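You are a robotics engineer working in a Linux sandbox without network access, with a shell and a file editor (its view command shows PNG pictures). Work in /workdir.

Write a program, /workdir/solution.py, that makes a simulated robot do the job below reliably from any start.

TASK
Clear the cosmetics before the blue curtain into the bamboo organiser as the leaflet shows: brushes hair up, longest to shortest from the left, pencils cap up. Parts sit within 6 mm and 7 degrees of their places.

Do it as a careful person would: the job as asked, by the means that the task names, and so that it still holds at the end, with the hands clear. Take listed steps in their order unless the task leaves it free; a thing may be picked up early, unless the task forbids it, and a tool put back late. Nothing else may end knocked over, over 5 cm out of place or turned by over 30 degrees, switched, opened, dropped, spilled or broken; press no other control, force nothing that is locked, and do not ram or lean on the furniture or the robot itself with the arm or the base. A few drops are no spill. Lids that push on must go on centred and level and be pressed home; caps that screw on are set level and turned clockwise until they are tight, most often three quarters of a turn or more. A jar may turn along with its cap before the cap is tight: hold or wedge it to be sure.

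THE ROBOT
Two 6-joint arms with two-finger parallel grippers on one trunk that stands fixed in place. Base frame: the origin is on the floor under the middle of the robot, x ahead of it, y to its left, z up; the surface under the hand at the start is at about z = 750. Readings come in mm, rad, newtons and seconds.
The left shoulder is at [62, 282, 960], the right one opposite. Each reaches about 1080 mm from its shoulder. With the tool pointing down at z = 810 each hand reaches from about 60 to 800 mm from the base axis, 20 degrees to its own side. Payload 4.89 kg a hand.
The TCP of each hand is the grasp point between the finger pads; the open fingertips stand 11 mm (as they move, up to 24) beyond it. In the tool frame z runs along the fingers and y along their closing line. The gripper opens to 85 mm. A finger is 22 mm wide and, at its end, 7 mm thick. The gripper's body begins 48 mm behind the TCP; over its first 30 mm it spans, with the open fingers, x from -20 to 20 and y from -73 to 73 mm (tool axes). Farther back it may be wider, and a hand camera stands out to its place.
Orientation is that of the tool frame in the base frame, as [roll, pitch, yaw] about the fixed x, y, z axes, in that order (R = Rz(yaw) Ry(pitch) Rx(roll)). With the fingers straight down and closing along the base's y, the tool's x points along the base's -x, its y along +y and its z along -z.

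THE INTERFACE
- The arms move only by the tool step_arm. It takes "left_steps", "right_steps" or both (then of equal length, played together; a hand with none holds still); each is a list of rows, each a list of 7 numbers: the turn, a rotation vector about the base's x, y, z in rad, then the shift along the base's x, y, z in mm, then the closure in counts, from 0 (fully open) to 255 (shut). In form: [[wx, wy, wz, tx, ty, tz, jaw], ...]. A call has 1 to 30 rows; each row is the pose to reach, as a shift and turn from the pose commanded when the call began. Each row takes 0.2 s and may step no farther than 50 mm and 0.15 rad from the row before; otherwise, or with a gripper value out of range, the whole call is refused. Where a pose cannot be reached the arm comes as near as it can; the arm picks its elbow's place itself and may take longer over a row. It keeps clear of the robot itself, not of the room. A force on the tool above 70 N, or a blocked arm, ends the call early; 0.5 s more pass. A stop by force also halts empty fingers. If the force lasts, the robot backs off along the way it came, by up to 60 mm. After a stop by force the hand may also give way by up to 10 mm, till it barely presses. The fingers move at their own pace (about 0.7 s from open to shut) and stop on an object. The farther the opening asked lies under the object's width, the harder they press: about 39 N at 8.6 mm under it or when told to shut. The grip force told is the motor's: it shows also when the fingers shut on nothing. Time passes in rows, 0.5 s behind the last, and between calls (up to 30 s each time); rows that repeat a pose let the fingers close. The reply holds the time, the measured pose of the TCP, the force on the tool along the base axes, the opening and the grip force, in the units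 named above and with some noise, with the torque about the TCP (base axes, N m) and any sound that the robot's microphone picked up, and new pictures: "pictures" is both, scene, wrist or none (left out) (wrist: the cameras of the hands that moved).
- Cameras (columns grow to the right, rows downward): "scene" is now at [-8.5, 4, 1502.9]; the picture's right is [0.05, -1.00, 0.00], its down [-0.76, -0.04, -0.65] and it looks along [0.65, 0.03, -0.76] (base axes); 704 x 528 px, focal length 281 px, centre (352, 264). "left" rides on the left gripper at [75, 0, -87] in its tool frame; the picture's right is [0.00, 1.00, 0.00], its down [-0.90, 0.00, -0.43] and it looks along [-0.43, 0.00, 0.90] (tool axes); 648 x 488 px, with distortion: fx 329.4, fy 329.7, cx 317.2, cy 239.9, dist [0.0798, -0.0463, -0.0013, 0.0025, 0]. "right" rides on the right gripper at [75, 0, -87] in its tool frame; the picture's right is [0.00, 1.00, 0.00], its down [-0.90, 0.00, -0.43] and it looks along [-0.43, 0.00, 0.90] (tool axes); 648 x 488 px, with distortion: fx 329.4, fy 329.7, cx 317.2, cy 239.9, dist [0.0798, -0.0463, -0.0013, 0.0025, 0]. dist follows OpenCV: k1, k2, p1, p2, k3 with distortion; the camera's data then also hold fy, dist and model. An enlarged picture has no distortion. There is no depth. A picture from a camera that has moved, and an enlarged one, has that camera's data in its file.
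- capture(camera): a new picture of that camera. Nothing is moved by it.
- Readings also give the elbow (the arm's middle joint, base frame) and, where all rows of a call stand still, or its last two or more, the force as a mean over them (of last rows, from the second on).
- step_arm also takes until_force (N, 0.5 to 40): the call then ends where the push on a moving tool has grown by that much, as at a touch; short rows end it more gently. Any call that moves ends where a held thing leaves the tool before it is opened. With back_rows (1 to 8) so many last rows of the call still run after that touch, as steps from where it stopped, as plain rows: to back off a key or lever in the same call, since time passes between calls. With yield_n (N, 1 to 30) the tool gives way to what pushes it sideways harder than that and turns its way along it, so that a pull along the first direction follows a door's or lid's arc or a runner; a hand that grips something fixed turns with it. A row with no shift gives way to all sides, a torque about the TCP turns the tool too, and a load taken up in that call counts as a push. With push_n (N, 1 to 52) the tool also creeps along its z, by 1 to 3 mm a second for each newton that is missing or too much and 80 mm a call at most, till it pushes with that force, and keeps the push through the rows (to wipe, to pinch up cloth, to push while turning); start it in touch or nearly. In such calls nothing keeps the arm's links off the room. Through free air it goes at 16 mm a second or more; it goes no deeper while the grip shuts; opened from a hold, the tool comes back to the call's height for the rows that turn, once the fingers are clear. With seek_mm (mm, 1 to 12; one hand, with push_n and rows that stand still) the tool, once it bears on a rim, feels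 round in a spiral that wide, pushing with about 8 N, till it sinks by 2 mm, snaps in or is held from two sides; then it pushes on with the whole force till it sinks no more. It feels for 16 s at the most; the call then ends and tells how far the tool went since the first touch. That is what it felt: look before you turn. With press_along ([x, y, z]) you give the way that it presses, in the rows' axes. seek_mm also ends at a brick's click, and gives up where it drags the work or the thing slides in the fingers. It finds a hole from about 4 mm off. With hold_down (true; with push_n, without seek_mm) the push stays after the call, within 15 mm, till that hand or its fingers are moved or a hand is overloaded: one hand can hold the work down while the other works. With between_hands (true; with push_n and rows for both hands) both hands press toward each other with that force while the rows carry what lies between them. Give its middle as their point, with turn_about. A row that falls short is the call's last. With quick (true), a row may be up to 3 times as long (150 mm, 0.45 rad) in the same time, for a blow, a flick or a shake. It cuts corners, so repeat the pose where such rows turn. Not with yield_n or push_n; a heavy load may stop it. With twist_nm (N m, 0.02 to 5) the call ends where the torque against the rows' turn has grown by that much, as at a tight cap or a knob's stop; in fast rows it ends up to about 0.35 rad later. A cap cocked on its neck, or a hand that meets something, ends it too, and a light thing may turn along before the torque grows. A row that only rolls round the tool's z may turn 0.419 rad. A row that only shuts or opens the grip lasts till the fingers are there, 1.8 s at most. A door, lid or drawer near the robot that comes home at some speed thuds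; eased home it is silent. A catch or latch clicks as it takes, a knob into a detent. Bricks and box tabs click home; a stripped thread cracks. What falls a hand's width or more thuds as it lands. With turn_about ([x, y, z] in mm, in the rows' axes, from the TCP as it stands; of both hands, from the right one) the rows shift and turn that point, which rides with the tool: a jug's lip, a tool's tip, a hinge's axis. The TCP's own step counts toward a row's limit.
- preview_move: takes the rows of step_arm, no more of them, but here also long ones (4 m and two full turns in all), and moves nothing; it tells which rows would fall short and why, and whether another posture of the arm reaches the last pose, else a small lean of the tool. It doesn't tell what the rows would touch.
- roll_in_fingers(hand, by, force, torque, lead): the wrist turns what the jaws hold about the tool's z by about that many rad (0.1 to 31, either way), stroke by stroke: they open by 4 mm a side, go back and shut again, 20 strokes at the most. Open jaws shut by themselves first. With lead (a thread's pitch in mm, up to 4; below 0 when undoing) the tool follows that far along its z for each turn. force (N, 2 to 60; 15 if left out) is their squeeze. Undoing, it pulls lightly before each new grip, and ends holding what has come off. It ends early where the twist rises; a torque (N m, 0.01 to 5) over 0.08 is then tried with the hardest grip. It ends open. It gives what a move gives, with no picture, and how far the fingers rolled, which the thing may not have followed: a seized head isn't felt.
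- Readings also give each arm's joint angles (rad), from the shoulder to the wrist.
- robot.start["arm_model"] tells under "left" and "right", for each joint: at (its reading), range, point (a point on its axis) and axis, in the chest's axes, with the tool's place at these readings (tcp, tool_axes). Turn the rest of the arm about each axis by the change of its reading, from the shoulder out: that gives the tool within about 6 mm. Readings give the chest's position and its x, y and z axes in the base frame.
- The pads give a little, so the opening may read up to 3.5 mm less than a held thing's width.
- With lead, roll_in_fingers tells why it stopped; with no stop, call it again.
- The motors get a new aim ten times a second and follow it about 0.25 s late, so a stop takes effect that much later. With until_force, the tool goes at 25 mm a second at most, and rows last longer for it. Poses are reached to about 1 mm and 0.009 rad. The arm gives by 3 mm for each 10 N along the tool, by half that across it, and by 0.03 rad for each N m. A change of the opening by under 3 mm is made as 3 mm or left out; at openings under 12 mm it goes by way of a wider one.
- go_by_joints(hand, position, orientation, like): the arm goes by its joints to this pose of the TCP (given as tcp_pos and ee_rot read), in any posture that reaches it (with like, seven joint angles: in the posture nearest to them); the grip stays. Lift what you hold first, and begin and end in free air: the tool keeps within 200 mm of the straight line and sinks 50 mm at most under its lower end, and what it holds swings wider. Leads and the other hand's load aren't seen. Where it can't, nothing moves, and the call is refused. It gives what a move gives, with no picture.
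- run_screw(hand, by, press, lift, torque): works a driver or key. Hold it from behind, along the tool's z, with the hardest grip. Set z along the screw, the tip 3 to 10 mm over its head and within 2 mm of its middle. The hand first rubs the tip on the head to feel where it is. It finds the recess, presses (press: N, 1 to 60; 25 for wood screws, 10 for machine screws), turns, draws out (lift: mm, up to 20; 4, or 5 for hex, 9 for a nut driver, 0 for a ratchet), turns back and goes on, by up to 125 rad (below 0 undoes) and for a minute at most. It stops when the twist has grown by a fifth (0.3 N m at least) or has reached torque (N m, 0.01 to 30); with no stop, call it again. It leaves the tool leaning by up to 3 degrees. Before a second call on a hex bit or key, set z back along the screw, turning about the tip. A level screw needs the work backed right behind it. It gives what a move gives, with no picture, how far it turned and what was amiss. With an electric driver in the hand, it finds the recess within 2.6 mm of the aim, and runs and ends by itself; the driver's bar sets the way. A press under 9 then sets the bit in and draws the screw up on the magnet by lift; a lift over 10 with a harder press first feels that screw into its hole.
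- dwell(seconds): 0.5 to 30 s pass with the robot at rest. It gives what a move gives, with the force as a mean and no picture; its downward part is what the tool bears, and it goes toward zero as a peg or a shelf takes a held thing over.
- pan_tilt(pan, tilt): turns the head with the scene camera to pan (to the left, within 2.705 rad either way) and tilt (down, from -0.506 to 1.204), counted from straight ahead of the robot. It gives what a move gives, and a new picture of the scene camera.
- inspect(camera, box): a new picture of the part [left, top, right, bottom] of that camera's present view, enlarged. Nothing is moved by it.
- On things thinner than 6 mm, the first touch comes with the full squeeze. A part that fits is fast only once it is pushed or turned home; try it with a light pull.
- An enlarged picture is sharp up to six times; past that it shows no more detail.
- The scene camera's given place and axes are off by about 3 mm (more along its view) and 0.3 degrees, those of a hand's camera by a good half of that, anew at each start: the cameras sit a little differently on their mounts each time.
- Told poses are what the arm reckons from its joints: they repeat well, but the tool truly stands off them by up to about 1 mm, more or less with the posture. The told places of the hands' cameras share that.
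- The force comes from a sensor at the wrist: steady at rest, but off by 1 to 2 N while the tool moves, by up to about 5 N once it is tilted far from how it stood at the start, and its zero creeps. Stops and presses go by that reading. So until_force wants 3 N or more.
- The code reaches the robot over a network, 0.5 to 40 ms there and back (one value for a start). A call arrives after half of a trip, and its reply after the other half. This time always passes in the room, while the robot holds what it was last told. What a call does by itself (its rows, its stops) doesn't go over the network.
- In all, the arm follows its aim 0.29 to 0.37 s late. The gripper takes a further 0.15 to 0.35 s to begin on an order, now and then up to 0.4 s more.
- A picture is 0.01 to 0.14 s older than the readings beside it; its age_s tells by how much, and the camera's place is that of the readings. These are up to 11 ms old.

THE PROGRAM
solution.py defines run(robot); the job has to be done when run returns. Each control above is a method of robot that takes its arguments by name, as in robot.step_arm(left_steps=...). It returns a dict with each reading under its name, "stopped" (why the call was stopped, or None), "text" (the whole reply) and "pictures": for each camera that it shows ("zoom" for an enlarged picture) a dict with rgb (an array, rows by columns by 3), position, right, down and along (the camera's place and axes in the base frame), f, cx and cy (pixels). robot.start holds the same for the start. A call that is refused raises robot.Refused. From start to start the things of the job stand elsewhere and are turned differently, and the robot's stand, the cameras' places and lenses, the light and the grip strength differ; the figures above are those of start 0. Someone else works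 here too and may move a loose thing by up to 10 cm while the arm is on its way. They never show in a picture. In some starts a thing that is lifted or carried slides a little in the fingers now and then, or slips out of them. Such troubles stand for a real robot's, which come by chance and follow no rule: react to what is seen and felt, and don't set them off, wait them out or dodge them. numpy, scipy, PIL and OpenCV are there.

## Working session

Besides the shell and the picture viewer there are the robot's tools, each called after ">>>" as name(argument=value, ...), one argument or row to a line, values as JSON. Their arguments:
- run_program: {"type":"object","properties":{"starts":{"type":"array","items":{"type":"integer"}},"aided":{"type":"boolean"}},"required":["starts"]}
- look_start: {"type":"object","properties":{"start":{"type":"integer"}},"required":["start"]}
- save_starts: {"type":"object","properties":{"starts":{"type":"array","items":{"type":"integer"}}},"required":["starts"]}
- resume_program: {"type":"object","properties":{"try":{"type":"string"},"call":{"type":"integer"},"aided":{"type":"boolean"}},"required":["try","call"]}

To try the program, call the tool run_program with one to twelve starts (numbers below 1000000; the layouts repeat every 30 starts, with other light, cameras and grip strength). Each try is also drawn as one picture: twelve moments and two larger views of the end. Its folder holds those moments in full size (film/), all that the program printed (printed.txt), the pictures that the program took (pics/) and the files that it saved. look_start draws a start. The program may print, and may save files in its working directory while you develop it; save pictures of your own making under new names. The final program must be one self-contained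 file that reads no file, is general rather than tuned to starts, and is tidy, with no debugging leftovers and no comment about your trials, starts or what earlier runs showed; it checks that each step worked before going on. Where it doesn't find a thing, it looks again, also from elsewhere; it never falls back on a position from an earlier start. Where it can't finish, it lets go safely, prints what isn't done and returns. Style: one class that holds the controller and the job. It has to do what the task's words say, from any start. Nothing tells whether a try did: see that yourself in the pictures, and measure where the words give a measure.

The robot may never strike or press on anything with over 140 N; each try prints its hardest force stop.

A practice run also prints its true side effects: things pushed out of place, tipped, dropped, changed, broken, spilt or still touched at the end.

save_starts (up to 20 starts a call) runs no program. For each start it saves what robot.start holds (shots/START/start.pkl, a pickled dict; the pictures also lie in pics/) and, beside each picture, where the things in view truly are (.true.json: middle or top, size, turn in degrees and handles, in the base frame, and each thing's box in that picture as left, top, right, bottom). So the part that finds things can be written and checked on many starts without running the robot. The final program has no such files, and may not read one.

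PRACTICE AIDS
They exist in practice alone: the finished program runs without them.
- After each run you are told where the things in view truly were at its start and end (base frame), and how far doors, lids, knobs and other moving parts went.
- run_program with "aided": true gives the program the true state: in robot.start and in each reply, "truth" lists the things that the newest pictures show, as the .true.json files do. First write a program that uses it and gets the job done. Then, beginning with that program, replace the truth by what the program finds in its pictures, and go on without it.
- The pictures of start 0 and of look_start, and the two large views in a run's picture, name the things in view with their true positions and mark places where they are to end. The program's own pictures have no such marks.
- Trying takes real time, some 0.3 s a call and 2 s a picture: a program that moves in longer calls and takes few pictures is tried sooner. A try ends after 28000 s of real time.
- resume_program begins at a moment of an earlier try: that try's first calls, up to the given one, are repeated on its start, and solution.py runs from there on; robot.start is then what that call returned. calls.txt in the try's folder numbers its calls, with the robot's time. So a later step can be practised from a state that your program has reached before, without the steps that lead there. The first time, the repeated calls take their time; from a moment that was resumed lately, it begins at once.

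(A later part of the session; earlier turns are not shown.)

```bash
cd /workdir; cat src/j_look.py src/k_handle.py
```

```text
    # ------------------------------------------------------------ looking

    def view(self, camera):
        """What a camera sees now."""
        picture = self.robot.capture(camera=camera)['pictures'][camera]
        return self.prepared(camera, picture)

    def prepared(self, camera, picture):
        view = remounted(make_view(picture), self.mount[camera])
        if camera in SIDES:
            hide_hand(view, self.tool(camera), self.readings[camera + '_grip_width'])
        return view

    def zoom(self, camera, view, points, most=4.0):
        """The part of a camera's present view that shows these points, enlarged."""
        pixels, size = project(view, points), np.array(view.free.shape[::-1])
        low, high = np.clip([pixels.min(0), pixels.max(0)], 0, size)
        half = size / 2 * np.clip(1.05 * np.max((high - low) / size), 1 / most, 0.98)
        centre = np.clip((low + high) / 2, half, size - half)
        box = [int(edge) for edge in (*(centre - half), *(centre + half))]
        return self.prepared(camera, self.robot.inspect(camera=camera, box=box)['pictures']['zoom'])

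    def head_mosaic(self, points):
        """The head's view of these points, put together from enlarged tiles of equal exposure."""
        whole = self.robot.capture(camera='scene')['pictures']['scene']['rgb']
        pixels, size, tile = project(self.head, points), np.array(whole.shape[1::-1]), (128, 96)
        low, high = np.clip([pixels.min(0), pixels.max(0)], 0, size)
        counts = np.ceil((high - low) / tile - 0.1).astype(int).clip(1)
        first = np.clip((low + high - counts * tile) / 2, 0, size - counts * tile).astype(int)
        pictures = []
        for j, i in np.ndindex(*counts[::-1]):
            left, top = (first + np.multiply(tile, (i, j))).tolist()
            box = [left, top, left + tile[0], top + tile[1]]
            picture = self.robot.inspect(camera='scene', box=box)['pictures']['zoom']
            gain = whole[top:box[3], left:box[2]].mean((0, 1)) / picture['rgb'].mean((0, 1))
            pictures.append({**picture, 'rgb': picture['rgb'] * gain})
        rows = np.reshape([one['rgb'] for one in pictures], (*counts[::-1], *whole.shape))
        return self.prepared('scene', {**pictures[0], 'rgb': np.vstack([np.hstack(row) for row in rows])})

    def masked(self, view, subject=None, organiser=True):
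        """A copy of a view in which what may hide the subject is marked."""
        view = SimpleNamespace(**vars(view) | dict(free=view.free.copy()))
        farthest = np.inf
        if subject and self.in_hole(subject):
            farthest = np.linalg.norm((subject.pose[:3, 3] - view.eye)[:2])
        elif organiser:
            hide_organiser(view, self.site)
        for thing in self.things:
            if (thing.pose is not None and thing is not subject
                    and np.linalg.norm((thing.pose[:3, 3] - view.eye)[:2]) < farthest):
                hide_thing(view, thing, thing.pose)
        return view

    def find_organiser(self):
        """Finds the organiser with the head camera, turning the head if need be."""
        for pan, tilt in (0.0, 0.8), (0.4, 0.8), (0.0, 0.6), (-0.4, 0.8):
            self.head = self.prepared('scene', self.robot.pan_tilt(pan=pan, tilt=tilt)['pictures']['scene'])
            site = find_bamboo(self.head)
            if site is not None:
                close = self.zoom('scene', self.head, organiser_corners(site), 6.0)
                self.move_site(fit_organiser([close], site, (9, 9, 0, 0.04), 0, (12, 8, 6, 4, 3, 2))[0])
                return True
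        return False

    def calibrate(self, side, stands, site_spread):
        """Looks at the organiser from several stands and fits it and the hand camera's mount."""
        views = []
        for place, yaw, tilt in stands:
            if self.travel(side, tool_pose(carry(self.site, place), yaw, tilt)):
                close = self.zoom(side, self.view(side), organiser_corners(self.site))
                views.append(self.masked(close, organiser=False))
        if len(views) < 2:
            return False
        reaches = (10, 7, 5, 4, 3, 2, 1.5) if max(site_spread) > 1 else (5, 4, 3, 2, 1.5)
        site, mount, support = fit_organiser(views, self.site, site_spread, 1.7, reaches)
        if support < 0.4:
            return False
        self.move_site(site)
        self.mount[side] += mount
        return True

    def measure_organiser(self):
        """Measures the organiser, and by it how the three cameras sit on their mounts."""
        for _ in range(3):
            self.park('right', 'left')
            if not self.find_organiser():
                return False
            if self.home is None:
                self.home = pose(self.site[:3, 3] * (1, 1, 0))
            if self.calibrate('left', LEFT_STANDS, (5, 5, 0.4, 0.03)):
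                break
        else:
            return False
        if np.linalg.norm(self.site[:2, 3] - self.home[:2, 3]) < 18:
            self.home = pose(self.site[:3, 3] * (1, 1, 0))
        self.park('left')
        close = self.masked(self.zoom('scene', self.head, organiser_corners(self.site), 6.0), organiser=False)
        self.mount['scene'] += fit_organiser([close], self.site, (0,) * 4, 3.0, (12, 8, 6, 4, 3, 2))[1]
        self.calibrate('right', RIGHT_STANDS, (0.3, 0.3, 0.3, 0.001))
        self.site_known = self.doubtful = True
        return True

    def table_grid(self):
        """Points 2 mm apart on the table before the curtain."""
        x, y = np.meshgrid(np.arange(-128, 212, 2), np.arange(-850, -138, 2), indexing='ij')
        return np.dstack([x, y, 0 * x + TABLE]) + self.home[:3, 3]

    def search(self, *views):
        """Looks in these views for the things whose places are not known."""
        grid = self.table_grid()
        for names in SEARCH_ORDER:
            group = [thing for thing in self.missing() if thing.name in names]
            for thing, at, _ in identify(map(self.masked, views), group, grid) if group else ():
                thing.pose = at

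    def scan(self, views):
        """Looks for missing jars and bottles by their outlines alone, the plainest first."""
        while views:
            finds = [(*scan_table([self.masked(view) for view in views], thing, self.table_grid()), thing)
                     for thing in self.missing() if not thing.lies]
            evidence, at, thing = max(finds, key=lambda find: find[0], default=(0, None, None))
            if evidence < 0.18:
                return
            thing.pose = at

    def drop_absent(self, view, things):
        """Gives up the places of things that a view should show and does not."""
        for thing in things:
            at, score, share = fit_resting(self.masked(view, thing), thing, thing.pose, 3, False)
            if share > 0.6 and score < PRESENT:
                self.lose(thing)

    def look_down(self, point, attempt=0):
        """Takes a hand to where its camera looks down on a point. Returns which hand, or None."""
        solids, stands = self.obstacles(), []
        for side, short in itertools.product(SIDES, (15, 60, 105)):
            way = unit((point - shoulder(side)) * (1, 1, 0))
            stand = tool_pose(point * (1, 1, 0) - short * way + CRUISE * UP, np.arctan2(way[1], way[0]) / 2)
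            if clearance(side, stand, 85, solids)[0] > 10:
                stands.append((side, stand))
        for side, stand in stands[attempt % max(len(stands), 1):]:
            if self.travel(side, stand, gap=85):
                return side
        return None

    def is_own_ferrule(self, view, thing, at):
        """Tells a black brush from its like by the ferrule, and hands the place to the right one."""
        width = ferrule_width(view, thing, at)
        if not width:
            return False
        owner = min((other for other in self.things if other.ferrule),
                    key=lambda other: abs(np.log(2 * other.parts[-2][2] / width)))
        if owner is not thing and not (owner.measured or owner.stowed):
            centre = carry(at, (0, 0, thing.ferrule - owner.ferrule + owner.length / 2))
            owner.pose = resting_pose(owner, *centre[:2], heading(thing, at))
            self.lose(thing)
        return owner is thing

    def measure(self, side, view, thing):
        """Measures a resting thing that a hand's camera shows. Returns whether that worked."""
        open_view, at = self.masked(view, thing), thing.pose
        for _ in range(4):
            start, (at, score, share) = at, fit_resting(open_view, thing, at, 8, not thing.measured)
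            if np.linalg.norm(middle(thing, at) - middle(thing, start)) < 7:
                break
        taken = any(overlap(thing, at, other, other.pose)
                    for other in self.loose() if other.measured and not thing.measured)
        if taken or share > 0.35 and score < PRESENT:
            self.reject(thing)
        if taken or share < 0.2 or score < PRESENT:
            return False
        close = self.masked(self.zoom(side, view, surroundings(thing, at)), thing)
        at, score, _ = max((fit_resting(close, thing, at, span, False) for span in (1.5, 7)),
                           key=lambda fit: fit[1])
        if score < PRESENT + 0.05:
            return False
        if thing.ferrule and not thing.measured and not self.is_own_ferrule(close, thing, at):
            return False
        if thing.measured:
            turned = at if np.linalg.norm(middle(thing, at) - middle(thing)) < 8 else None
        else:
            turned = turned_right(close, thing, at)
        thing.measured = turned is not None
        thing.pose = turned if thing.measured else at
        return thing.measured

    def examine(self, thing):
        """Measures a thing from above, and with it those close by that are not measured yet."""
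        for attempt in range(4):
            if thing.measured or thing.pose is None:
                return
            centre = middle(thing)
            side = self.look_down(centre, 2 * attempt + attempt // 2)
            if side:
                view = self.view(side)
                for other in [thing] + [other for other in self.loose() if other is not thing]:
                    if (other.pose is not None and not other.measured
                            and np.linalg.norm((middle(other) - centre)[:2]) < 115):
                        self.measure(side, view, other)
        if thing.pose is not None and thing.lies and not thing.measured:
            self.reject(thing)

    def examine_all(self):
        for thing in sorted(self.loose(), key=lambda thing: -middle(thing)[1]):
            self.examine(thing)

    def stands_in_hole(self, thing, view):
        """Whether a view shows the thing in its hole; None if it shows too little of it."""
        known, stowed = thing.pose, thing.stowed
        thing.pose, thing.stowed = self.seat(thing), True
        if known is not None:
            thing.pose[:3, :3] = known[:3, :3]
        at, score, share = fit_leaning(self.masked(view, thing), thing, thing.pose)
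        if share > 0.2 and score > PRESENT:
            thing.pose = at
            return True
        thing.pose, thing.stowed = known, stowed
        return False if share > 0.2 else None

    def check_holes(self, things):
        """Looks at these things' holes from several stands; a thing is lost if none shows it there."""
        absent = set()
        for place, yaw, tilt in CHECK_STANDS:
            if things and self.travel('left', tool_pose(carry(self.site, place), yaw, tilt), gap=85):
                view = self.view('left')
                verdicts = {thing: self.stands_in_hole(thing, view) for thing in things}
                absent |= {thing for thing in things if verdicts[thing] is False}
                things = [thing for thing in things if not verdicts[thing]]
        for thing in absent.intersection(things):
            self.lose(thing)

    def survey(self, attempt):
        """Checks the whole table with the head camera; the hands look for what that misses."""
        self.park('right', 'left')
        view = self.head_mosaic(carry(self.home, TABLE_SPAN))
        self.drop_absent(view, self.loose())
        self.search(view)
        self.examine_all()
        if self.missing():
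            sides = (self.look_down(carry(self.home, station), 2 * attempt) for station in STATIONS)
            views = [self.view(side) for side in sides if side]
            self.scan(views)
            self.search(*views)
            self.examine_all()
        self.doubtful = False

    def locate(self, thing):
        """Makes sure of what lies on the table. Returns whether this thing's place is known."""
        for attempt in range(4):
            if self.doubtful or thing.pose is None:
                self.survey(attempt)
            self.examine(thing)
            if thing.pose is not None:
                return True
        return False

    # ------------------------------------------------------------ handling

    def holds(self, side, thing):
        return max(0.85 * girth(thing) - 5, 1) < self.readings[side + '_grip_width'] < girth(thing) + 3

    def height_over(self, side, tool):
        return self.tool(side)[2, 3] - tool[2, 3]

    def rise(self, side, height):
        return self.glide(side, shifted(self.tool(side), height * UP), step=25)

    def aim(self, thing, grip):
        """Takes a last look from above the grip. Returns the tool pose to grip at, or None."""
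        side = grip.side
        above = shifted(grip.tool, look_height(thing) * UP)
        wide = 85 if clearance(side, above, 85, self.obstacles())[0] > 3 else grip.gap
        if not self.travel(side, above, gap=wide):
            return None
        if abs(self.readings[side + '_grip_width'] - wide) > 4:
            self.set_gap(side, wide)
        view, known = self.view(side), thing.pose
        if not self.measure(side, view, thing):
            thing.measured = False
            return None
        if thing.tall and near(thing.pose, known, 4, 0.1):
            thing.pose = known  # this look is from the side, and tells the distance less well
        self.drop_absent(view, [other for other in self.loose() if other is not thing
                                and np.linalg.norm(middle(other) - grip.tool[:3, 3]) < 170])
        tool = grip_options(thing, thing.pose, grip.to_stand)[0][grip.index]
        room = clearance(side, tool, grip.gap, self.obstacles(thing)[1:], lifts=(0, 25, 60))[0]
        return tool if near(tool, grip.tool, 10, 0.17) and room > -0.5 and not self.doubtful else None

    def grasp(self, thing, grip):
        """Takes a thing into the hand. Returns whether it is held."""
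        side, tool = grip.side, self.aim(thing, grip)
        if tool is None:
            return False
        height = self.height_over(side, tool)
        self.glide(side, shifted(tool, height * UP), gap=grip.gap)
        self.set_gap(side, grip.gap)
        free = not self.feel_down(side, shifted(tool, 3 * thing.lies * UP), 4.5, 4.0)
        if free and thing.lies:  # the fingertips find the table and stay just off it
            self.feel_down(side, shifted(tool, -4 * UP), 0.8)
            free = self.height_over(side, tool) < 1.5
            self.rise(side, 0.8)
        if free:
            self.set_gap(side, 0)
            if self.holds(side, thing):
                thing.held, thing.pose, thing.stowed = np.linalg.inv(tool) @ thing.pose, None, False
                return True
            self.set_gap(side, grip.gap)
        self.rise(side, height)
        thing.measured, self.doubtful = False, True
        return False

    def let_go(self, side, thing, gap):
        """Opens the fingers on a thing that rests, and notes where it was left."""
        thing.pose, thing.held = self.tool(side) @ thing.held, None
        self.set_gap(side, gap)

    def lay_down(self, thing, grip, spot):
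        """Sets the held thing down at a free spot."""
        side, tool = grip.side, spot @ np.linalg.inv(thing.held)
        for _ in range(2):
            if self.travel(side, shifted(tool, 20 * UP), thing) or not self.holds(side, thing):
                break
        if not self.holds(side, thing):
            return self.lose(thing)
        there = np.linalg.norm((self.tool(side) - tool)[:2, 3]) < 5
        foot = shifted(self.tool(side), -self.height_over(side, tool) * UP)
        if not self.feel_down(side, shifted(foot, 5 * UP), 2.5, 4.0):
            self.feel_down(side, shifted(foot, -5 * UP), 0.8)
        self.rise(side, 0.6)
        thing.measured = abs(self.height_over(side, tool)) < 3 and not thing.tall
        self.let_go(side, thing, grip.gap)
        self.rise(side, 60)
        thing.pose = spot
        if not there:
            self.lose(thing)

    def put_aside(self, thing, grip):
        """Sets the held thing down where there is room to take it up afresh."""
        origin, solids = grip.tool @ thing.held, self.obstacles(thing)
        spots = np.array(self.free_spots(thing, origin, solids) + [origin])
        index = next(self.open_spots(grip, spots @ np.linalg.inv(thing.held), solids), -1)
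        self.lay_down(thing, grip, spots[index])

    def look_at_hole(self, thing):
        """Checks from above a hole that the organiser has not moved, or follows it if by little."""
        view = self.view('left')
        hide_thing(view, thing, self.tool('left') @ thing.held)
        site, _, support = fit_organiser([self.masked(view, organiser=False)], self.site,
                                         (1, 1, 0, 0.004), 0, (3, 2, 1.5))
        if support > 0.4 and not near(site, self.site, 2, 0.015):
            self.move_site(site)
        self.site_known = support > 0.2
        return self.site_known

    def insert(self, thing):
        """Lowers the held thing into its hole and lets go. Returns whether it got there."""
        tool, rim = self.seating(thing, thing.held, self.obstacles(thing))[0], thing.depth
        grip = np.linalg.inv(self.site) @ tool
        if not (self.travel('left', shifted(tool, (rim + 18) * UP), thing) and self.look_at_hole(thing)):
            return False
        for nudge in NUDGES:
            tool = shifted(self.site @ grip, nudge)
            if not (self.holds('left', thing) and self.glide('left', shifted(tool, (rim + 12) * UP), step=6)):
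                return False
            for height, step, force in (rim - 6, 1.2, 4.0), (min(rim - 7, 7), 4.0, 7.0), (-8, 0.8, 3.0):
                if self.feel_down('left', shifted(tool, height * UP), step, force):
                    break
            if self.height_over('left', tool) < 0.55 * rim and self.holds('left', thing):
                self.let_go('left', thing, opening(thing, True))
                return True
            self.glide('left', shifted(tool, (rim + 12) * UP), step=10)
        self.site_known = False
        return False

    def withdraw(self, thing):
        """Draws the open hand back from a thing in its hole, and checks that it stands there."""
        back = drawn_back(thing, self.tool('left'))
        self.glide('left', back, step=12)
        thing.stowed = True
        if not self.stands_in_hole(thing, self.view('left')):
            self.check_holes([thing])
        if thing.stowed and thing.nozzle:
            thing.measured = False
            self.examine(thing)
            thing.stowed = thing.stowed and thing.pose[:3, 0] @ self.seat(thing)[:3, 0] > np.cos(0.07)

    def stow(self, thing):
        """Gets one thing into its hole, clearing the way to it if need be."""
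        self.failed, thing.decoys = {'left': [], 'right': []}, []
        for _ in range(12):
            if thing.stowed or not (self.site_known or self.measure_organiser()):
                return
            move = self.locate(thing) and self.next_move(thing)
            if not move:
                return
            load, grip, spot = move[:3]
            if not self.grasp(load, grip):
                self.failed[grip.side].append(grip.tool)
            elif spot is not None:
                self.lay_down(load, grip, spot)
            elif self.insert(load):
                self.withdraw(load)
            else:
                self.put_aside(load, grip)

    def let_down(self):
        """Lowers whatever a hand still holds until it rests, and lets go of it."""
        for side, thing in itertools.product(SIDES, self.things):
            if thing.held is not None and self.holds(side, thing):
                tool = self.tool(side)
                self.feel_down(side, shifted(tool, (TABLE - tool[2, 3]) * UP), 2.0)
                self.let_go(side, thing, opening(thing))
                self.rise(side, 60)

    def work(self):
        """Does the job, going over it once more if the last look finds something amiss."""
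        try:
            for _ in range(2):
                for _, tier in itertools.groupby(self.things, lambda thing: thing.depth):
                    for thing in list(tier) * 2:
                        self.stow(thing)
                if self.site_known:
                    self.check_holes([thing for thing in self.things if thing.stowed])
                if all(thing.stowed for thing in self.things):
                    break
        except self.robot.Refused as refusal:
            print('The robot refused a move:', refusal)
            self.let_down()
        self.park('right', 'left')
        left = [thing.name for thing in self.things if not thing.stowed]
        print('Not done: ' + ', '.join(left) if left else 'All is in the organiser.')


def run(robot):
    Tidier(robot).work()
```

```bash
cd /workdir; cat src/b_geom.py src/d_body.py src/e_plan.py; cat dev/x3.py; cat dev/rec.py
```

```text
# ---------------------------------------------------------------- geometry

def unit(v):
    return v / np.maximum(np.linalg.norm(v, axis=-1, keepdims=True), 1e-9)


def wrap(angle):
    return (angle + np.pi) % (2 * np.pi) - np.pi


def pose(place=(0, 0, 0), turn=(0, 0, 0)):
    """The pose with this origin, turned by this rotation vector."""
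    matrix = np.eye(4)
    matrix[:3, :3] = cv2.Rodrigues(np.array(turn, float))[0]
    matrix[:3, 3] = place
    return matrix


def spin(angle):
    return pose(turn=(0, 0, angle))


def flat_poses(rows):
    """Poses for rows of x, y and yaw."""
    poses = np.tile(np.eye(4), (len(rows), 1, 1))
    poses[:, :3, :3] = Rotation.from_rotvec(rows[:, 2:] * UP).as_matrix()
    poses[:, :2, 3] = rows[:, :2]
    return poses


def shifted(matrix, by):
    moved = matrix.copy()
    moved[..., :3, 3] += by
    return moved


def carry(matrix, points):
    """Points given in the frame of one or many poses, in the outer frame."""
    return np.asarray(points) @ np.swapaxes(matrix[..., :3, :3], -1, -2) + (
        matrix[..., None, :3, 3] if np.ndim(points) > 1 else matrix[..., :3, 3])


def near(poses, other, distance, angle):
    """Whether one or many poses lie within this distance and angle of another."""
    return ((np.linalg.norm(poses[..., :3, 3] - other[:3, 3], axis=-1) < distance)
            & ((poses[..., :3, :3] * other[:3, :3]).sum((-1, -2)) > 1 + 2 * np.cos(angle)))


def tool_pose(place, yaw, tilt=0.0):
    """Fingers down, then tilted toward the yaw's direction; the camera rides behind."""
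    return pose(place, (0, 0, yaw)) @ pose(turn=(0, np.pi - tilt, 0))


def radius_at(thing, s):
    ends = [0] + [part[0] for part in thing.parts]
    knots = np.ravel([(low + 0.01, high) for low, high in zip(ends, ends[1:])])
    return np.interp(s, knots, np.ravel([part[1:3] for part in thing.parts]))


def resting_pose(thing, x, y, yaw):
    """The pose of a thing that lies or stands on the table with its middle at x, y."""
    if not thing.lies:
        return pose((x, y, TABLE), (0, 0, yaw))
    foot, top = thing.rest
    lean = np.pi / 2 - np.arcsin((top - foot) / thing.length)
    return (pose((x, y, TABLE + (foot + top) / 2), (0, 0, yaw)) @ pose(turn=(0, lean, 0))
            @ pose((0, 0, -thing.length / 2)))


def middle(thing, at=None):
    return carry(thing.pose if at is None else at, (0, 0, thing.length / 2))


def heading(thing, at):
    """The yaw of a resting thing."""
    return np.arctan2(*at[1::-1, 2 if thing.lies else 0])


def surroundings(thing, at):
    """The corners of a box that holds a thing with room to spare."""
    wide = 42 if thing.nozzle else 10 + max(max(part[1:3]) for part in thing.parts)
    return carry(at, list(itertools.product((-wide, wide), (-wide, wide), (-6, thing.length + 6))))


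# ---------------------------------------------------------------- the robot's body and the room

def fingertip(gap):
    """How far the fingertips stand beyond the TCP."""
    return np.interp(gap, (20, 35, 50, 70, 85), (24.2, 23.3, 21.0, 16.3, 10.8))


def fill(low, high, radius):
    """Balls (x, y, z, radius) that stand in for a box."""
    rows = []
    for a, b in zip(low, high):
        inset = min(0.85 * radius, (b - a) / 2)
        rows.append(np.linspace(a + inset, b - inset, int((b - a - 2 * inset) / radius / 1.5 + 1.9)))
    return np.array([(*centre, radius) for centre in itertools.product(*rows)])


def hand_balls(gap):
    """The gripper at this opening, in the tool frame."""
    g, tip = gap / 2, fingertip(gap)
    finger = np.concatenate([
        fill((-11, g, tip - 6), (11, g + 7, tip), 2.6),
        fill((-11, g, tip - 37), (11, g + 13, tip - 5), 5),
        fill((-14, g, tip - 58), (14, g + 30, tip - 37), 9),
        fill((-20, 8, -85), (20, g / 3 + 45, tip - 54), 12),
        fill((-14, 35, -100), (14, g / 8 + 66, -50), 13)])
    return np.concatenate([
        finger, finger * (1, -1, 1, 1), fill((-20, -20, -85), (20, 20, -48), 13),
        [(0, 0, z, 39) for z in (-112, -135, -160)], fill((62, -18, -114), (99, 18, -80), 10),
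        fill((35, -15, -140), (80, 15, -105), 14), fill((-55, -18, -118), (-34, 18, -81), 10)])


def hand_solids(tool, gap):
    """The room that the fingers and the gripper's body take up."""
    return [solid(tool, (-14, -gap / 2 - 14, -20), (14, gap / 2 + 14, 25)),
            solid(tool, (-20, -75, -90), (20, 75, -25)), solid(tool, (-55, -45, -300), (99, 45, -80))]


def shoulder(side):
    return np.array([60.0, 420.0 if side == 'left' else -420.0, 960.0])


def arm_balls(side, tools):
    """The wrist and forearm for each tool pose, and whether the arm reaches it with ease."""
    sign, root = 1 if side == 'left' else -1, shoulder(side)
    x, z = tools[:, :3, 0], tools[:, :3, 2]
    wrist = tools[:, :3, 3] - 242 * z
    flat = wrist[:, :2] - root[:2]
    far = np.maximum(np.linalg.norm(flat, axis=1), 128)
    azimuth = np.arctan2(flat[:, 1], flat[:, 0]) + sign * np.arcsin(127 / far)
    out = np.column_stack([np.cos(azimuth), np.sin(azimuth), 0 * azimuth])
    across = np.cross(UP, out)
    link = unit(np.cross(z, across))
    knee = wrist - 100 * link
    ahead, high = ((knee - root) * out).sum(1), knee[:, 2] - root[2]
    span = np.hypot(ahead, high)
    bend = np.arccos(np.clip((span ** 2 + 425 ** 2 - 392 ** 2) / (850 * span), -1, 1))
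    lift = (np.arctan2(high, ahead) + bend)[:, None]
    elbow = root + 425 * (np.cos(lift) * out + np.sin(lift) * UP)
    fore = root + ahead[:, None] * out + high[:, None] * UP
    swing = sign * (z * across).sum(1)
    easy = ((ahead > 195) & (span < 805) & (sign * azimuth > -1.08) & (swing > -0.93) & (swing < 0.8)
            & ((x * link).sum(1) < np.cos(0.3)))
    centres = [wrist + 60 * z, wrist + 25 * z, wrist - 18 * z, wrist - 50 * link, knee - 18 * link,
               knee + 60 * sign * across]
    centres += [fore + share * (elbow - fore) for share in np.arange(0, 1, 0.12)]
    radii = [48] * 5 + [56, 76, 62] + [52] * 7
    return np.dstack([np.stack(centres, 1), np.tile(radii, (len(tools), 1))]), easy


def thing_balls(thing):
    """A thing's shape in its own frame."""
    balls, low = [], 0.0
    for part in thing.parts:
        high, radius = part[0], max(part[1:3])
        size = min(radius, 9.0, (high - low) / 2)
        ring = section(thing, radius)[::4 if radius > 15 else 6] / radius if radius > size else np.zeros((1, 2))
        for s in np.linspace(low + size, high - size, int((high - low) / size / 1.5) + 1):
            here = max(radius_at(thing, s), 1.0)
            balls += [(*(point * (here - min(size, here))), s, min(size, here)) for point in ring]
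        low = high
    if thing.nozzle:
        balls += [(x, 0, thing.nozzle[1], 5) for x in np.arange(thing.nozzle[0] - 3, 10, -7)]
    return np.array(balls)


def solid(at, low, high, corner=0.0, margin=0.0):
    """A box in a frame, its upright edges rounded, that is to be kept clear by a margin."""
    half = np.subtract(high, low) / 2
    centre = at @ pose(np.add(high, low) / 2)
    return SimpleNamespace(centre=centre[:3, 3], axes=centre[:3, :3], half=half, corner=corner,
                           margin=margin, reach=np.abs(centre[:3, :3]) @ half + margin)


def thing_solids(thing, at, margin=1.0):
    solids, low = [], 0.0
    for part in thing.parts:
        high, r_low, r_high = part[:3]
        cuts = np.linspace(0, 1, 2 + (int(abs(r_high - r_low) / 1.3) if thing.lies else 0))
        for a, b in zip(cuts, cuts[1:]):
            r = max(r_low + (r_high - r_low) * a, r_low + (r_high - r_low) * b)
            corner = 2.5 if thing.square and r_low == thing.parts[0][1] else r
            solids.append(solid(at, (-r, -r, low + (high - low) * a), (r, r, low + (high - low) * b),
                                corner, margin))
        low = high
    if thing.nozzle:
        reach, high = thing.nozzle
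        solids.append(solid(at, (0, -4, high - 7), (reach, 4, high + 5), 0, margin))
    return solids


def organiser_solids(at):
    return [solid(at, (*low, TABLE), (*high, top), 0, 1.5) for low, high, top in TIERS]


def room_solids(at):
    """Table, curtains, shelf and the leaflet's stand, around where the organiser was found."""
    easel = at @ pose((-62, 0, TABLE), (0, 0.523, 0))
    return [solid(at, (-400, -1200, 500), (600, 800, TABLE)),
            solid(at, (215, -1200, 500), (600, 800, 2000)),
            solid(at, (197, -305, 500), (600, -235, 2000)),
            solid(at, (107, -100, 500), (283, 76, 2000), 88),
            solid(at, (140, 40, 500), (600, 800, 2000), 0, 4),
            solid(at, (105, -1200, 500), (600, -874, 2000), 0, 4),
            solid(easel, (0, 180, -50), (200, 600, 305), 0, 4)]


def slack(balls, solids, enough=20.0):
    """For each set of balls, its least distance from the solids beyond their margins."""
    flat = balls.reshape(-1, 4)
    least = np.full(len(flat), enough)
    low = (flat[:, :3] - flat[:, 3:]).T.copy() - enough
    high = (flat[:, :3] + flat[:, 3:]).T.copy() + enough
    box_low, box_high = low.min(1), high.max(1)
    for s in solids:
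        s_low, s_high = s.centre - s.reach, s.centre + s.reach
        if (s_high < box_low).any() or (s_low > box_high).any():
            continue
        near = np.flatnonzero((low[2] < s_high[2]) & (high[0] > s_low[0]) & (low[0] < s_high[0])
                              & (high[1] > s_low[1]) & (low[1] < s_high[1]))
        local = np.abs((flat[near, :3] - s.centre) @ s.axes) - s.half
        plan = local[:, :2] + s.corner
        side = np.hypot(*np.maximum(plan, 0).T) + np.minimum(plan.max(1), 0) - s.corner
        distance = (np.hypot(np.maximum(side, 0), np.maximum(local[:, 2], 0))
                    + np.minimum(np.maximum(side, local[:, 2]), 0))
        least[near] = np.minimum(least[near], distance - flat[near, 3] - s.margin)
    return least.reshape(balls.shape[:2]).min(1)


def placed_balls(poses, balls):
    centres = carry(poses, balls[:, :3])
    return np.dstack([centres, np.broadcast_to(balls[:, 3], centres.shape[:2])])


def clearance(side, tools, gap, solids, load=None, lifts=(0,), enough=20.0):
    """The slack of hand, load and arm at each tool pose and these heights above it."""
    tools = np.reshape(tools, (-1, 4, 4))
    poses = np.concatenate([shifted(tools, lift * UP) for lift in lifts])
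    arm, easy = arm_balls(side, poses)
    easy = easy.reshape(len(lifts), -1).all(0)
    result = np.full(len(tools), -99.0)
    if easy.any():
        keep = np.tile(easy, len(lifts))
        hand = hand_balls(gap) if load is None else np.concatenate([hand_balls(gap), load])
        balls = np.concatenate([placed_balls(poses[keep], hand), arm[keep]], 1)
        result[easy] = slack(balls, solids, enough).reshape(len(lifts), -1).min(0)
    return result


def to_state(tool):
    """A tool pose as x, y, z, yaw, tilt and roll; near the tool's usual poses these are smooth."""
    angles = Rotation.from_matrix(tool[:3, :3] * (-1, 1, -1)).as_euler('ZYX')
    return np.r_[tool[:3, 3], angles * (1, -1, 1)]


def to_tools(states):
    tools = np.tile(np.eye(4), (len(states), 1, 1))
    tools[:, :3, :3] = Rotation.from_euler('ZYX', states[:, 3:] * (1, -1, 1)).as_matrix() * (-1, 1, -1)
    tools[:, :3, 3] = states[:, :3]
    return tools


def overhead(side, state, height):
    """A state at another height, drawn in toward the shoulder as far as the arm needs."""
    states = np.tile(state, (8, 1))
    states[:, :2] += 20 * np.arange(8)[:, None] * unit(shoulder(side)[:2] - state[:2])
    states[:, 2] = height
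    return states[arm_balls(side, to_tools(states))[1].argmax()]


def crossings(side, ends, tilts):
    """Yields chains of states between two ends: straight, drawn back, and eased to these tilts."""
    tilts = [np.pi] + [tilt for tilt in tilts if tilt < max(abs(end[4]) for end in ends)]
    for tilt, back, share in itertools.product(tilts, (0, 35, 75), (0.5, 0, 1)):
        eased = np.array(ends)
        eased[:, :2] += back * unit(OPEN_AIR - eased[:, :2])
        eased[:, 4] = eased[:, 4].clip(-tilt, tilt)
        first, last = (overhead(side, state, state[2]) for state in eased)
        via = np.r_[(first + last)[:3] / 2 - (back, 0, 0), (first + share * (last - first))[3:]]
        yield [ends[0], first, via, last, ends[1]]


def safest_way(ends, lifts, power, risk_of):
    """The chain of states along which the risk adds up least, between two ends lifted so far.

    Places on a lattice are searched. Height and turn change with this power of the way gone.
    """
    low, high = np.sort(ends[:, :2], 0) + [[-100], [100]]
    lattice = itertools.product(*map(np.arange, low, high, (20, 20)), range(0, 151, 30))
    nodes = np.concatenate([np.column_stack([ends[:, :2], lifts]), list(lattice)])
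    gone, left = (np.linalg.norm(nodes[:, :2] - end[:2], axis=1) + 1e-3 for end in ends)
    shares = np.r_[0, 1, (gone / (gone + left))[2:] ** power]
    states = ends[0] + shares[:, None] * (ends[1] - ends[0])
    states[:, :3] = nodes + states[:, 2:3] * UP
    risks = risk_of(to_tools(states)) + nodes[:, 2] / 30
    a, b = cKDTree(nodes * (1, 1, 2 / 3)).query_pairs(46, output_type='ndarray').T
    lengths = 1 + np.linalg.norm((states[a] - states[b]) * np.repeat((1, 100), 3), axis=1)
    graph = coo_matrix((lengths * (risks[a] + risks[b]), (a, b)), (len(nodes),) * 2)
    onward, chain = csgraph.dijkstra(graph, False, 1, return_predecessors=True)[1], [0]
    while chain[-1] != 1:
        chain.append(onward[chain[-1]])
    way = states[chain]
    way[1:-1] = (way[:-2] + 4 * way[1:-1] + way[2:]) / 6
    return way


def trace(states, step, turn):
    """Tool poses along a chain of states, no farther apart than step and turn."""
    legs = []
    for a, b in zip(states, states[1:]):
        count = max(np.linalg.norm(b[:3] - a[:3]) / step, np.linalg.norm(b[3:] - a[3:]) / turn)
        legs.append(np.linspace(a, b, int(np.ceil(count - 1e-6)) + 1)[1:])
    return to_tools(np.concatenate(legs + [np.array(states[-1:])] * (not sum(map(len, legs)))))


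# ---------------------------------------------------------------- grips

Move = namedtuple('Move', 'thing grip spot room merit')  # without a spot, it goes to the hole


def girth(thing):
    """The width between the pads where the thing is held."""
    return 2 * max(max(part[1:3]) for part in thing.parts[:-1 if 'brush' in thing.name else None])


def opening(thing, tight=False):
    spare = (6.5 if tight else 10.0) if girth(thing) < 20 else (9.0 if tight else 14.0)
    return float(np.clip(girth(thing) + spare, 13.0, 85.0))


def look_height(thing):
    """How far above its grip the hand stands for the last look at a thing."""
    return 100 if thing.tall else 70


def carry_height(thing):
    """How high a thing is carried: low, but a jar so that it would fall clear of the fingers."""
    return 20 if thing.lies or thing.length > 100 else 36


def drawn_back(thing, tools):
    """The tool poses at which the fingers are clear of a thing that they have let go of."""
    return tools @ pose((0, 0, -35 - (girth(thing) / 2 if thing.length > 70 else 15)))


def grip_options(thing, at, to_stand):
    """Tool poses that hold a resting thing, and a cost for each.

    A lying thing that is to be stood up is taken with the fingers slanting toward its foot, so
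    that they still slant downward once it is upright.
    """
    tools, costs = [], []
    low, high = thing.grip
    if thing.lies:
        way = heading(thing, at)
        if to_stand:
            best = low + 4
            choices = itertools.product(np.arange(low, high + 1, 4), [way],
                                        [(tilt, 0) for tilt in (-0.5, -0.36, -0.66, -0.83, -1.0)])
        else:
            best = 0.54 * thing.length
            span = (6, thing.length - 6) if thing.seam else (0.26 * thing.length, high + 6)
            leans = [(tilt, 0) for tilt in (0, -0.15, 0.15, -0.3, 0.3)]
            if thing.rest[0] > 4:
                leans += itertools.product((0, -0.15, 0.15), (-0.12, 0.12))
            choices = itertools.product(np.linspace(*span, 13), (way, way + np.pi), leans)
        for s, yaw, (tilt, roll) in choices:
            point = carry(at, (0, 0, s))
            corner = 11 * abs(np.sin(tilt)) + 15 * abs(roll)  # of the fingertips, under their middle
            depth = min(16, (point[2] - TABLE - 0.7 - corner) / np.cos(tilt))
            tools.append(tool_pose(point, yaw, tilt) @ pose(turn=(roll, 0, 0))
                         @ pose((0, 0, depth - fingertip(girth(thing)))))
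            costs.append(0.06 * abs(s - best) + 5 * abs(tilt + 0.5 * to_stand) + 20 * abs(roll))
    else:
        way = heading(thing, at) if thing.square else 0.0
        yaws = way + np.arange(0, 2 * np.pi, np.pi / (2 if thing.square else 18))
        tilts = (1.05, 1.25) if thing.tall else (0, 0.25, 0.5, 0.75, -0.25, 0.95, -0.5)
        for s, yaw, tilt in itertools.product((low, high), yaws, tilts):
            tools.append(tool_pose(carry(at, (0, 0, s)), yaw, tilt) @ pose((0, 0, -6 * thing.tall)))
            costs.append(0.05 * (s - low) + 3 * abs(tilt - tilts[0]) + 0.6 * abs(wrap(yaw)))
    return np.array(tools), np.array(costs)


# ================= debugging harness
import pickle, time, traceback
np.set_printoptions(suppress=True, precision=1, linewidth=170)
class Spy:
    def __init__(s, robot): s.r=robot; s.n=0; s.start=robot.start; s.Refused=robot.Refused; s.truth=robot.start.get('truth'); s.t=0
    def __getattr__(s, k):
        f=getattr(s.r,k)
        def g(**a):
            out=f(**a); s.n+=1; s.t=out.get('t',s.t)
            if out.get('truth') is not None and out.get('pictures'): s.truth=out['truth']
            if out.get('stopped') or 'sound' in out.get('text','').lower() or 'heard' in out.get('text','').lower():
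                side='left' if 'left_steps' in a else 'right'
                snd=[l for l in out.get('text','').split('\n') if 'sound' in l.lower() or 'heard' in l.lower()]
                log('   stop', str(out.get('stopped'))[:70], snd, np.array(out.get(side+'_tcp_pos',0)), np.array(out.get(side+'_contact_force',0)), out.get(side+'_grip_width'))
            odd=[k for k in out if 'reach' in k or 'short' in k]
            if odd or 'reach' in out.get('text','') or 'short' in out.get('text',''): log('   REACH',[(k,out[k]) for k in odd],[l[:160] for l in out.get('text','').split('\n') if 'reach' in l or 'short' in l])
            return out
        return g
KEEP=None
LOG=open('log.txt','w'); REC=[]; G={}; NOTE=[]
def log(*a): print(f"{G['spy'].n:4d} {G['spy'].t:6.1f}",*a,file=LOG,flush=True)
def state(j): return dict(site=j.site,home=j.home,mount={k:v.copy() for k,v in j.mount.items()},things={t.name:(t.pose,t.held,t.stowed,t.measured) for t in j.things},
    readings={k:v for k,v in j.readings.items() if k not in('pictures','text','arm_model','truth')},truth=G['spy'].truth,n=G['spy'].n)
def true_of(t):
    T=G['spy'].truth
    T=T.get('things') if isinstance(T,dict) else T
    for x in T or []:
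        if x['name']==t.name: return x
def vs_truth(t,at):
    x=true_of(t)
    return '' if not x else f"true-est {np.array(x['centre'])-middle(t,at)} tilt {x['tilt']} yaw {x['yaw']}"
def watch(name):
    f=globals()[name]
    def g(view,thing,*a):
        out=f(view,thing,*a)
        if not G.get('quiet'):
            start=a[0]@thing.held if name=='fit_held' else a[0]
            d=(np.linalg.inv(start)@out[0]); d=carry(d,(0,0,thing.length/2))-(0,0,thing.length/2)
            REC.append(dict(kind=name,pic=view.pic,name=thing.name,args=a,out=out,held=thing.held))
            if name!='fit_resting' or a[1]!=3 or out[1]<.45 and out[2]>.6: log('  ',name,thing.name,a[1:] ,'d',d,f'score {out[1]:.2f} share {out[2]:.2f}',vs_truth(thing,out[0]))
        return out
    globals()[name]=g
for _n in ('fit_resting','fit_leaning'): watch(_n)
_fo=fit_organiser
def fit_organiser(views,site,*a):
    out=_fo(views,site,*a); log('   organiser',(out[0]-site)[:3,3],f'yaw {1e3*(out[0][1,0]-site[1,0]):.1f} sup {out[2]:.2f}',out[0][:3,3]); return out
for _n in ('cap_evidence','nozzle_turn','ferrule_width'):
    def _w(f,n):
        def g(view,thing,at):
            o=f(view,thing,at); log('  ',n,thing.name,o and round(float(o),3)); REC.append(dict(kind=n,pic=view.pic,name=thing.name,args=(at,),out=o)); return o
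        return g
    globals()[_n]=_w(globals()[_n],_n)
class Debug(Tidier):
    def prepared(s,camera,picture):
        v=super().prepared(camera,picture); v.pic=G['spy'].n; REC.append(dict(kind='pic',camera=camera,**state(s))); return v
    def search(s,*v):
        G['quiet']=True; m=s.missing(); super().search(*v); G['quiet']=False
        log('search',len(v),'found',[t.name for t in m if t.pose is not None] if len(m)<16 else '..','missing',[t.name for t in s.missing()])
    def scan(s,v):
        m=s.missing(); super().scan(v); log('scan found',[t.name for t in m if t.pose is not None])
    def lose(s,t):
        log('LOSE',t.name); NOTE.append(f'lose {t.name}@{G["spy"].n}'); super().lose(t)
    def route(s,side,a,b,*r):
        o=super().route(side,a,b,*r)
        if o is None: log('NOROUTE',side,to_state(a),to_state(b)); NOTE.append(f'noroute@{G["spy"].n}'); REC.append(dict(kind='noroute',side=side,a=a,b=b,**state(s)))
        return o
    def low_route(s,side,ends,gap,load):
        o=super().low_route(side,ends,gap,load)
        if o is None: log('   no lane',load.name)
        return o
    def is_at(s,side,goal):
        o=super().is_at(side,goal); e=np.linalg.norm((goal-s.tool(side))[:3,3])
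        if not o and e<60: log('   not at',side,(s.tool(side)-goal)[:3,3],to_state(goal)*[1,1,1,57,57,57])
        return o
    def next_move(s,t):
        t0=time.process_time(); REC.append(dict(kind='plan',name=t.name,**state(s))); m=super().next_move(t)
        log('PLAN',t.name,'->',m and (m[0].name,m[1].side,'room %.1f gap %.0f'%(m[1].room,m[1].gap),to_state(m[1].tool)*[1,1,1,57,57,57],None if m[2] is None else middle(m[0],m[2])),'%.1fs'%(time.process_time()-t0))
        if not m: NOTE.append('noplan '+t.name)
        return m
    def feel_down(s,side,goal,*a):
        o=super().feel_down(side,goal,*a); log('   feel',a,o,'left to go',(s.tool(side)-goal)[:3,3],'F',np.array(s.readings[side+'_contact_force'])); return o
def _wrap(n):
    def g(s,*a):
        o=getattr(Tidier,n)(s,*a); nm=a[0].name if a and isinstance(a[0],Thing) else ''
        log(n.upper(),nm,o,'w',s.readings['left_grip_width'],s.readings['right_grip_width'])
        if o is False: NOTE.append(f'{n} {nm} failed@{G["spy"].n}')
        return o
    setattr(Debug,n,g)
for _n in ('grasp','insert','put_aside','lay_down','withdraw','survey','measure_organiser','check_holes'): _wrap(_n)
def _lg(s,side,t,gap):
    Tidier.let_go(s,side,t,gap); d=np.linalg.inv(s.seat(t))@t.pose
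    if s.in_hole(t): log('   RELEASE',t.name,'foot',d[:3,3],'lean',np.degrees(d[:2,2])); REC.append(dict(kind='release',name=t.name,pose=t.pose,site=s.site,tool=s.tool(side),n=G['spy'].n))
Debug.let_go=_lg
def run(robot):
    G['spy']=Spy(robot); j=Debug(G['spy'])
    try: j.work()
    except Exception: traceback.print_exc(); log(traceback.format_exc())
    REC.append(dict(kind='end',**state(j))); pickle.dump(REC,open('rec.pkl','wb')); print(f"t {G['spy'].t:.0f} calls {G['spy'].n}",'; '.join(NOTE[:25]))
from lib import *
import pickle
class Run:
    def __init__(s,run):
        s.dir=run if '/' in run else glob.glob(f'/workdir/runs/{run}*')[0]; s.rec=pickle.load(open(s.dir+'/rec.pkl','rb'))
        s.pics={r['n']:r for r in s.rec if r['kind']=='pic'}
        calls=[int(l.split()[0]) for l in open(s.dir+'/calls.txt') if l.split()[0].isdigit() and l.split()[3] in ('capture','inspect','pan_tilt')]
        s.files=dict(zip(calls,sorted(glob.glob(s.dir+'/pics/*.png'),key=lambda f:int(os.path.basename(f).split('_')[0]))[3:]))
    def file(s,n): return s.files[n]
    def job(s,r):
        r=s.pics[r] if not isinstance(r,dict) else r
        class R: start=r['readings']
        j=Tidier(R); j.site,j.home,j.mount=r['site'],r['home'],r['mount']
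        for t in j.things: t.pose,t.held,t.stowed,t.measured=r['things'][t.name]
        j.by={t.name:t for t in j.things}; return j
    def view(s,n):
        j=s.job(n); return j,j.prepared(s.pics[n]['camera'],load(s.file(n)))
    def im(s,n,g=.65,k=1):
        im=gam(load(s.file(n))['rgb'],g)[:,:,::-1].copy()
        return im if k==1 else cv2.resize(im,None,fx=k,fy=k,interpolation=cv2.INTER_CUBIC)
    def fits(s,n): return [r for r in s.rec if r.get('pic')==n and r['kind'].startswith('fit')]
    def show(s,n,k=1,only=None):
        j,v=s.view(n); im=s.im(n,k=k)
        for r in s.fits(n):
            if only and r['name']!=only or r['kind']=='fit_resting' and r['args'][1]==3 and not only: continue
            draw(im,v,j.by[r['name']],r['out'][0],(0,255,255),k)
        cv2.putText(im,str(n),(4,16),0,.55,(255,255,255)); return im
    def true(s,n,name):
        T=s.pics[n]['truth']; T=T.get('things') if isinstance(T,dict) else T
        return next((x for x in T or [] if x['name']==name),None)
if __name__=='__main__':
    R=Run(sys.argv[1]); ns=[int(a) for a in sys.argv[2:]]; mont([R.show(n) for n in ns],'/workdir/pics/a.png',min(3,len(ns)))
```

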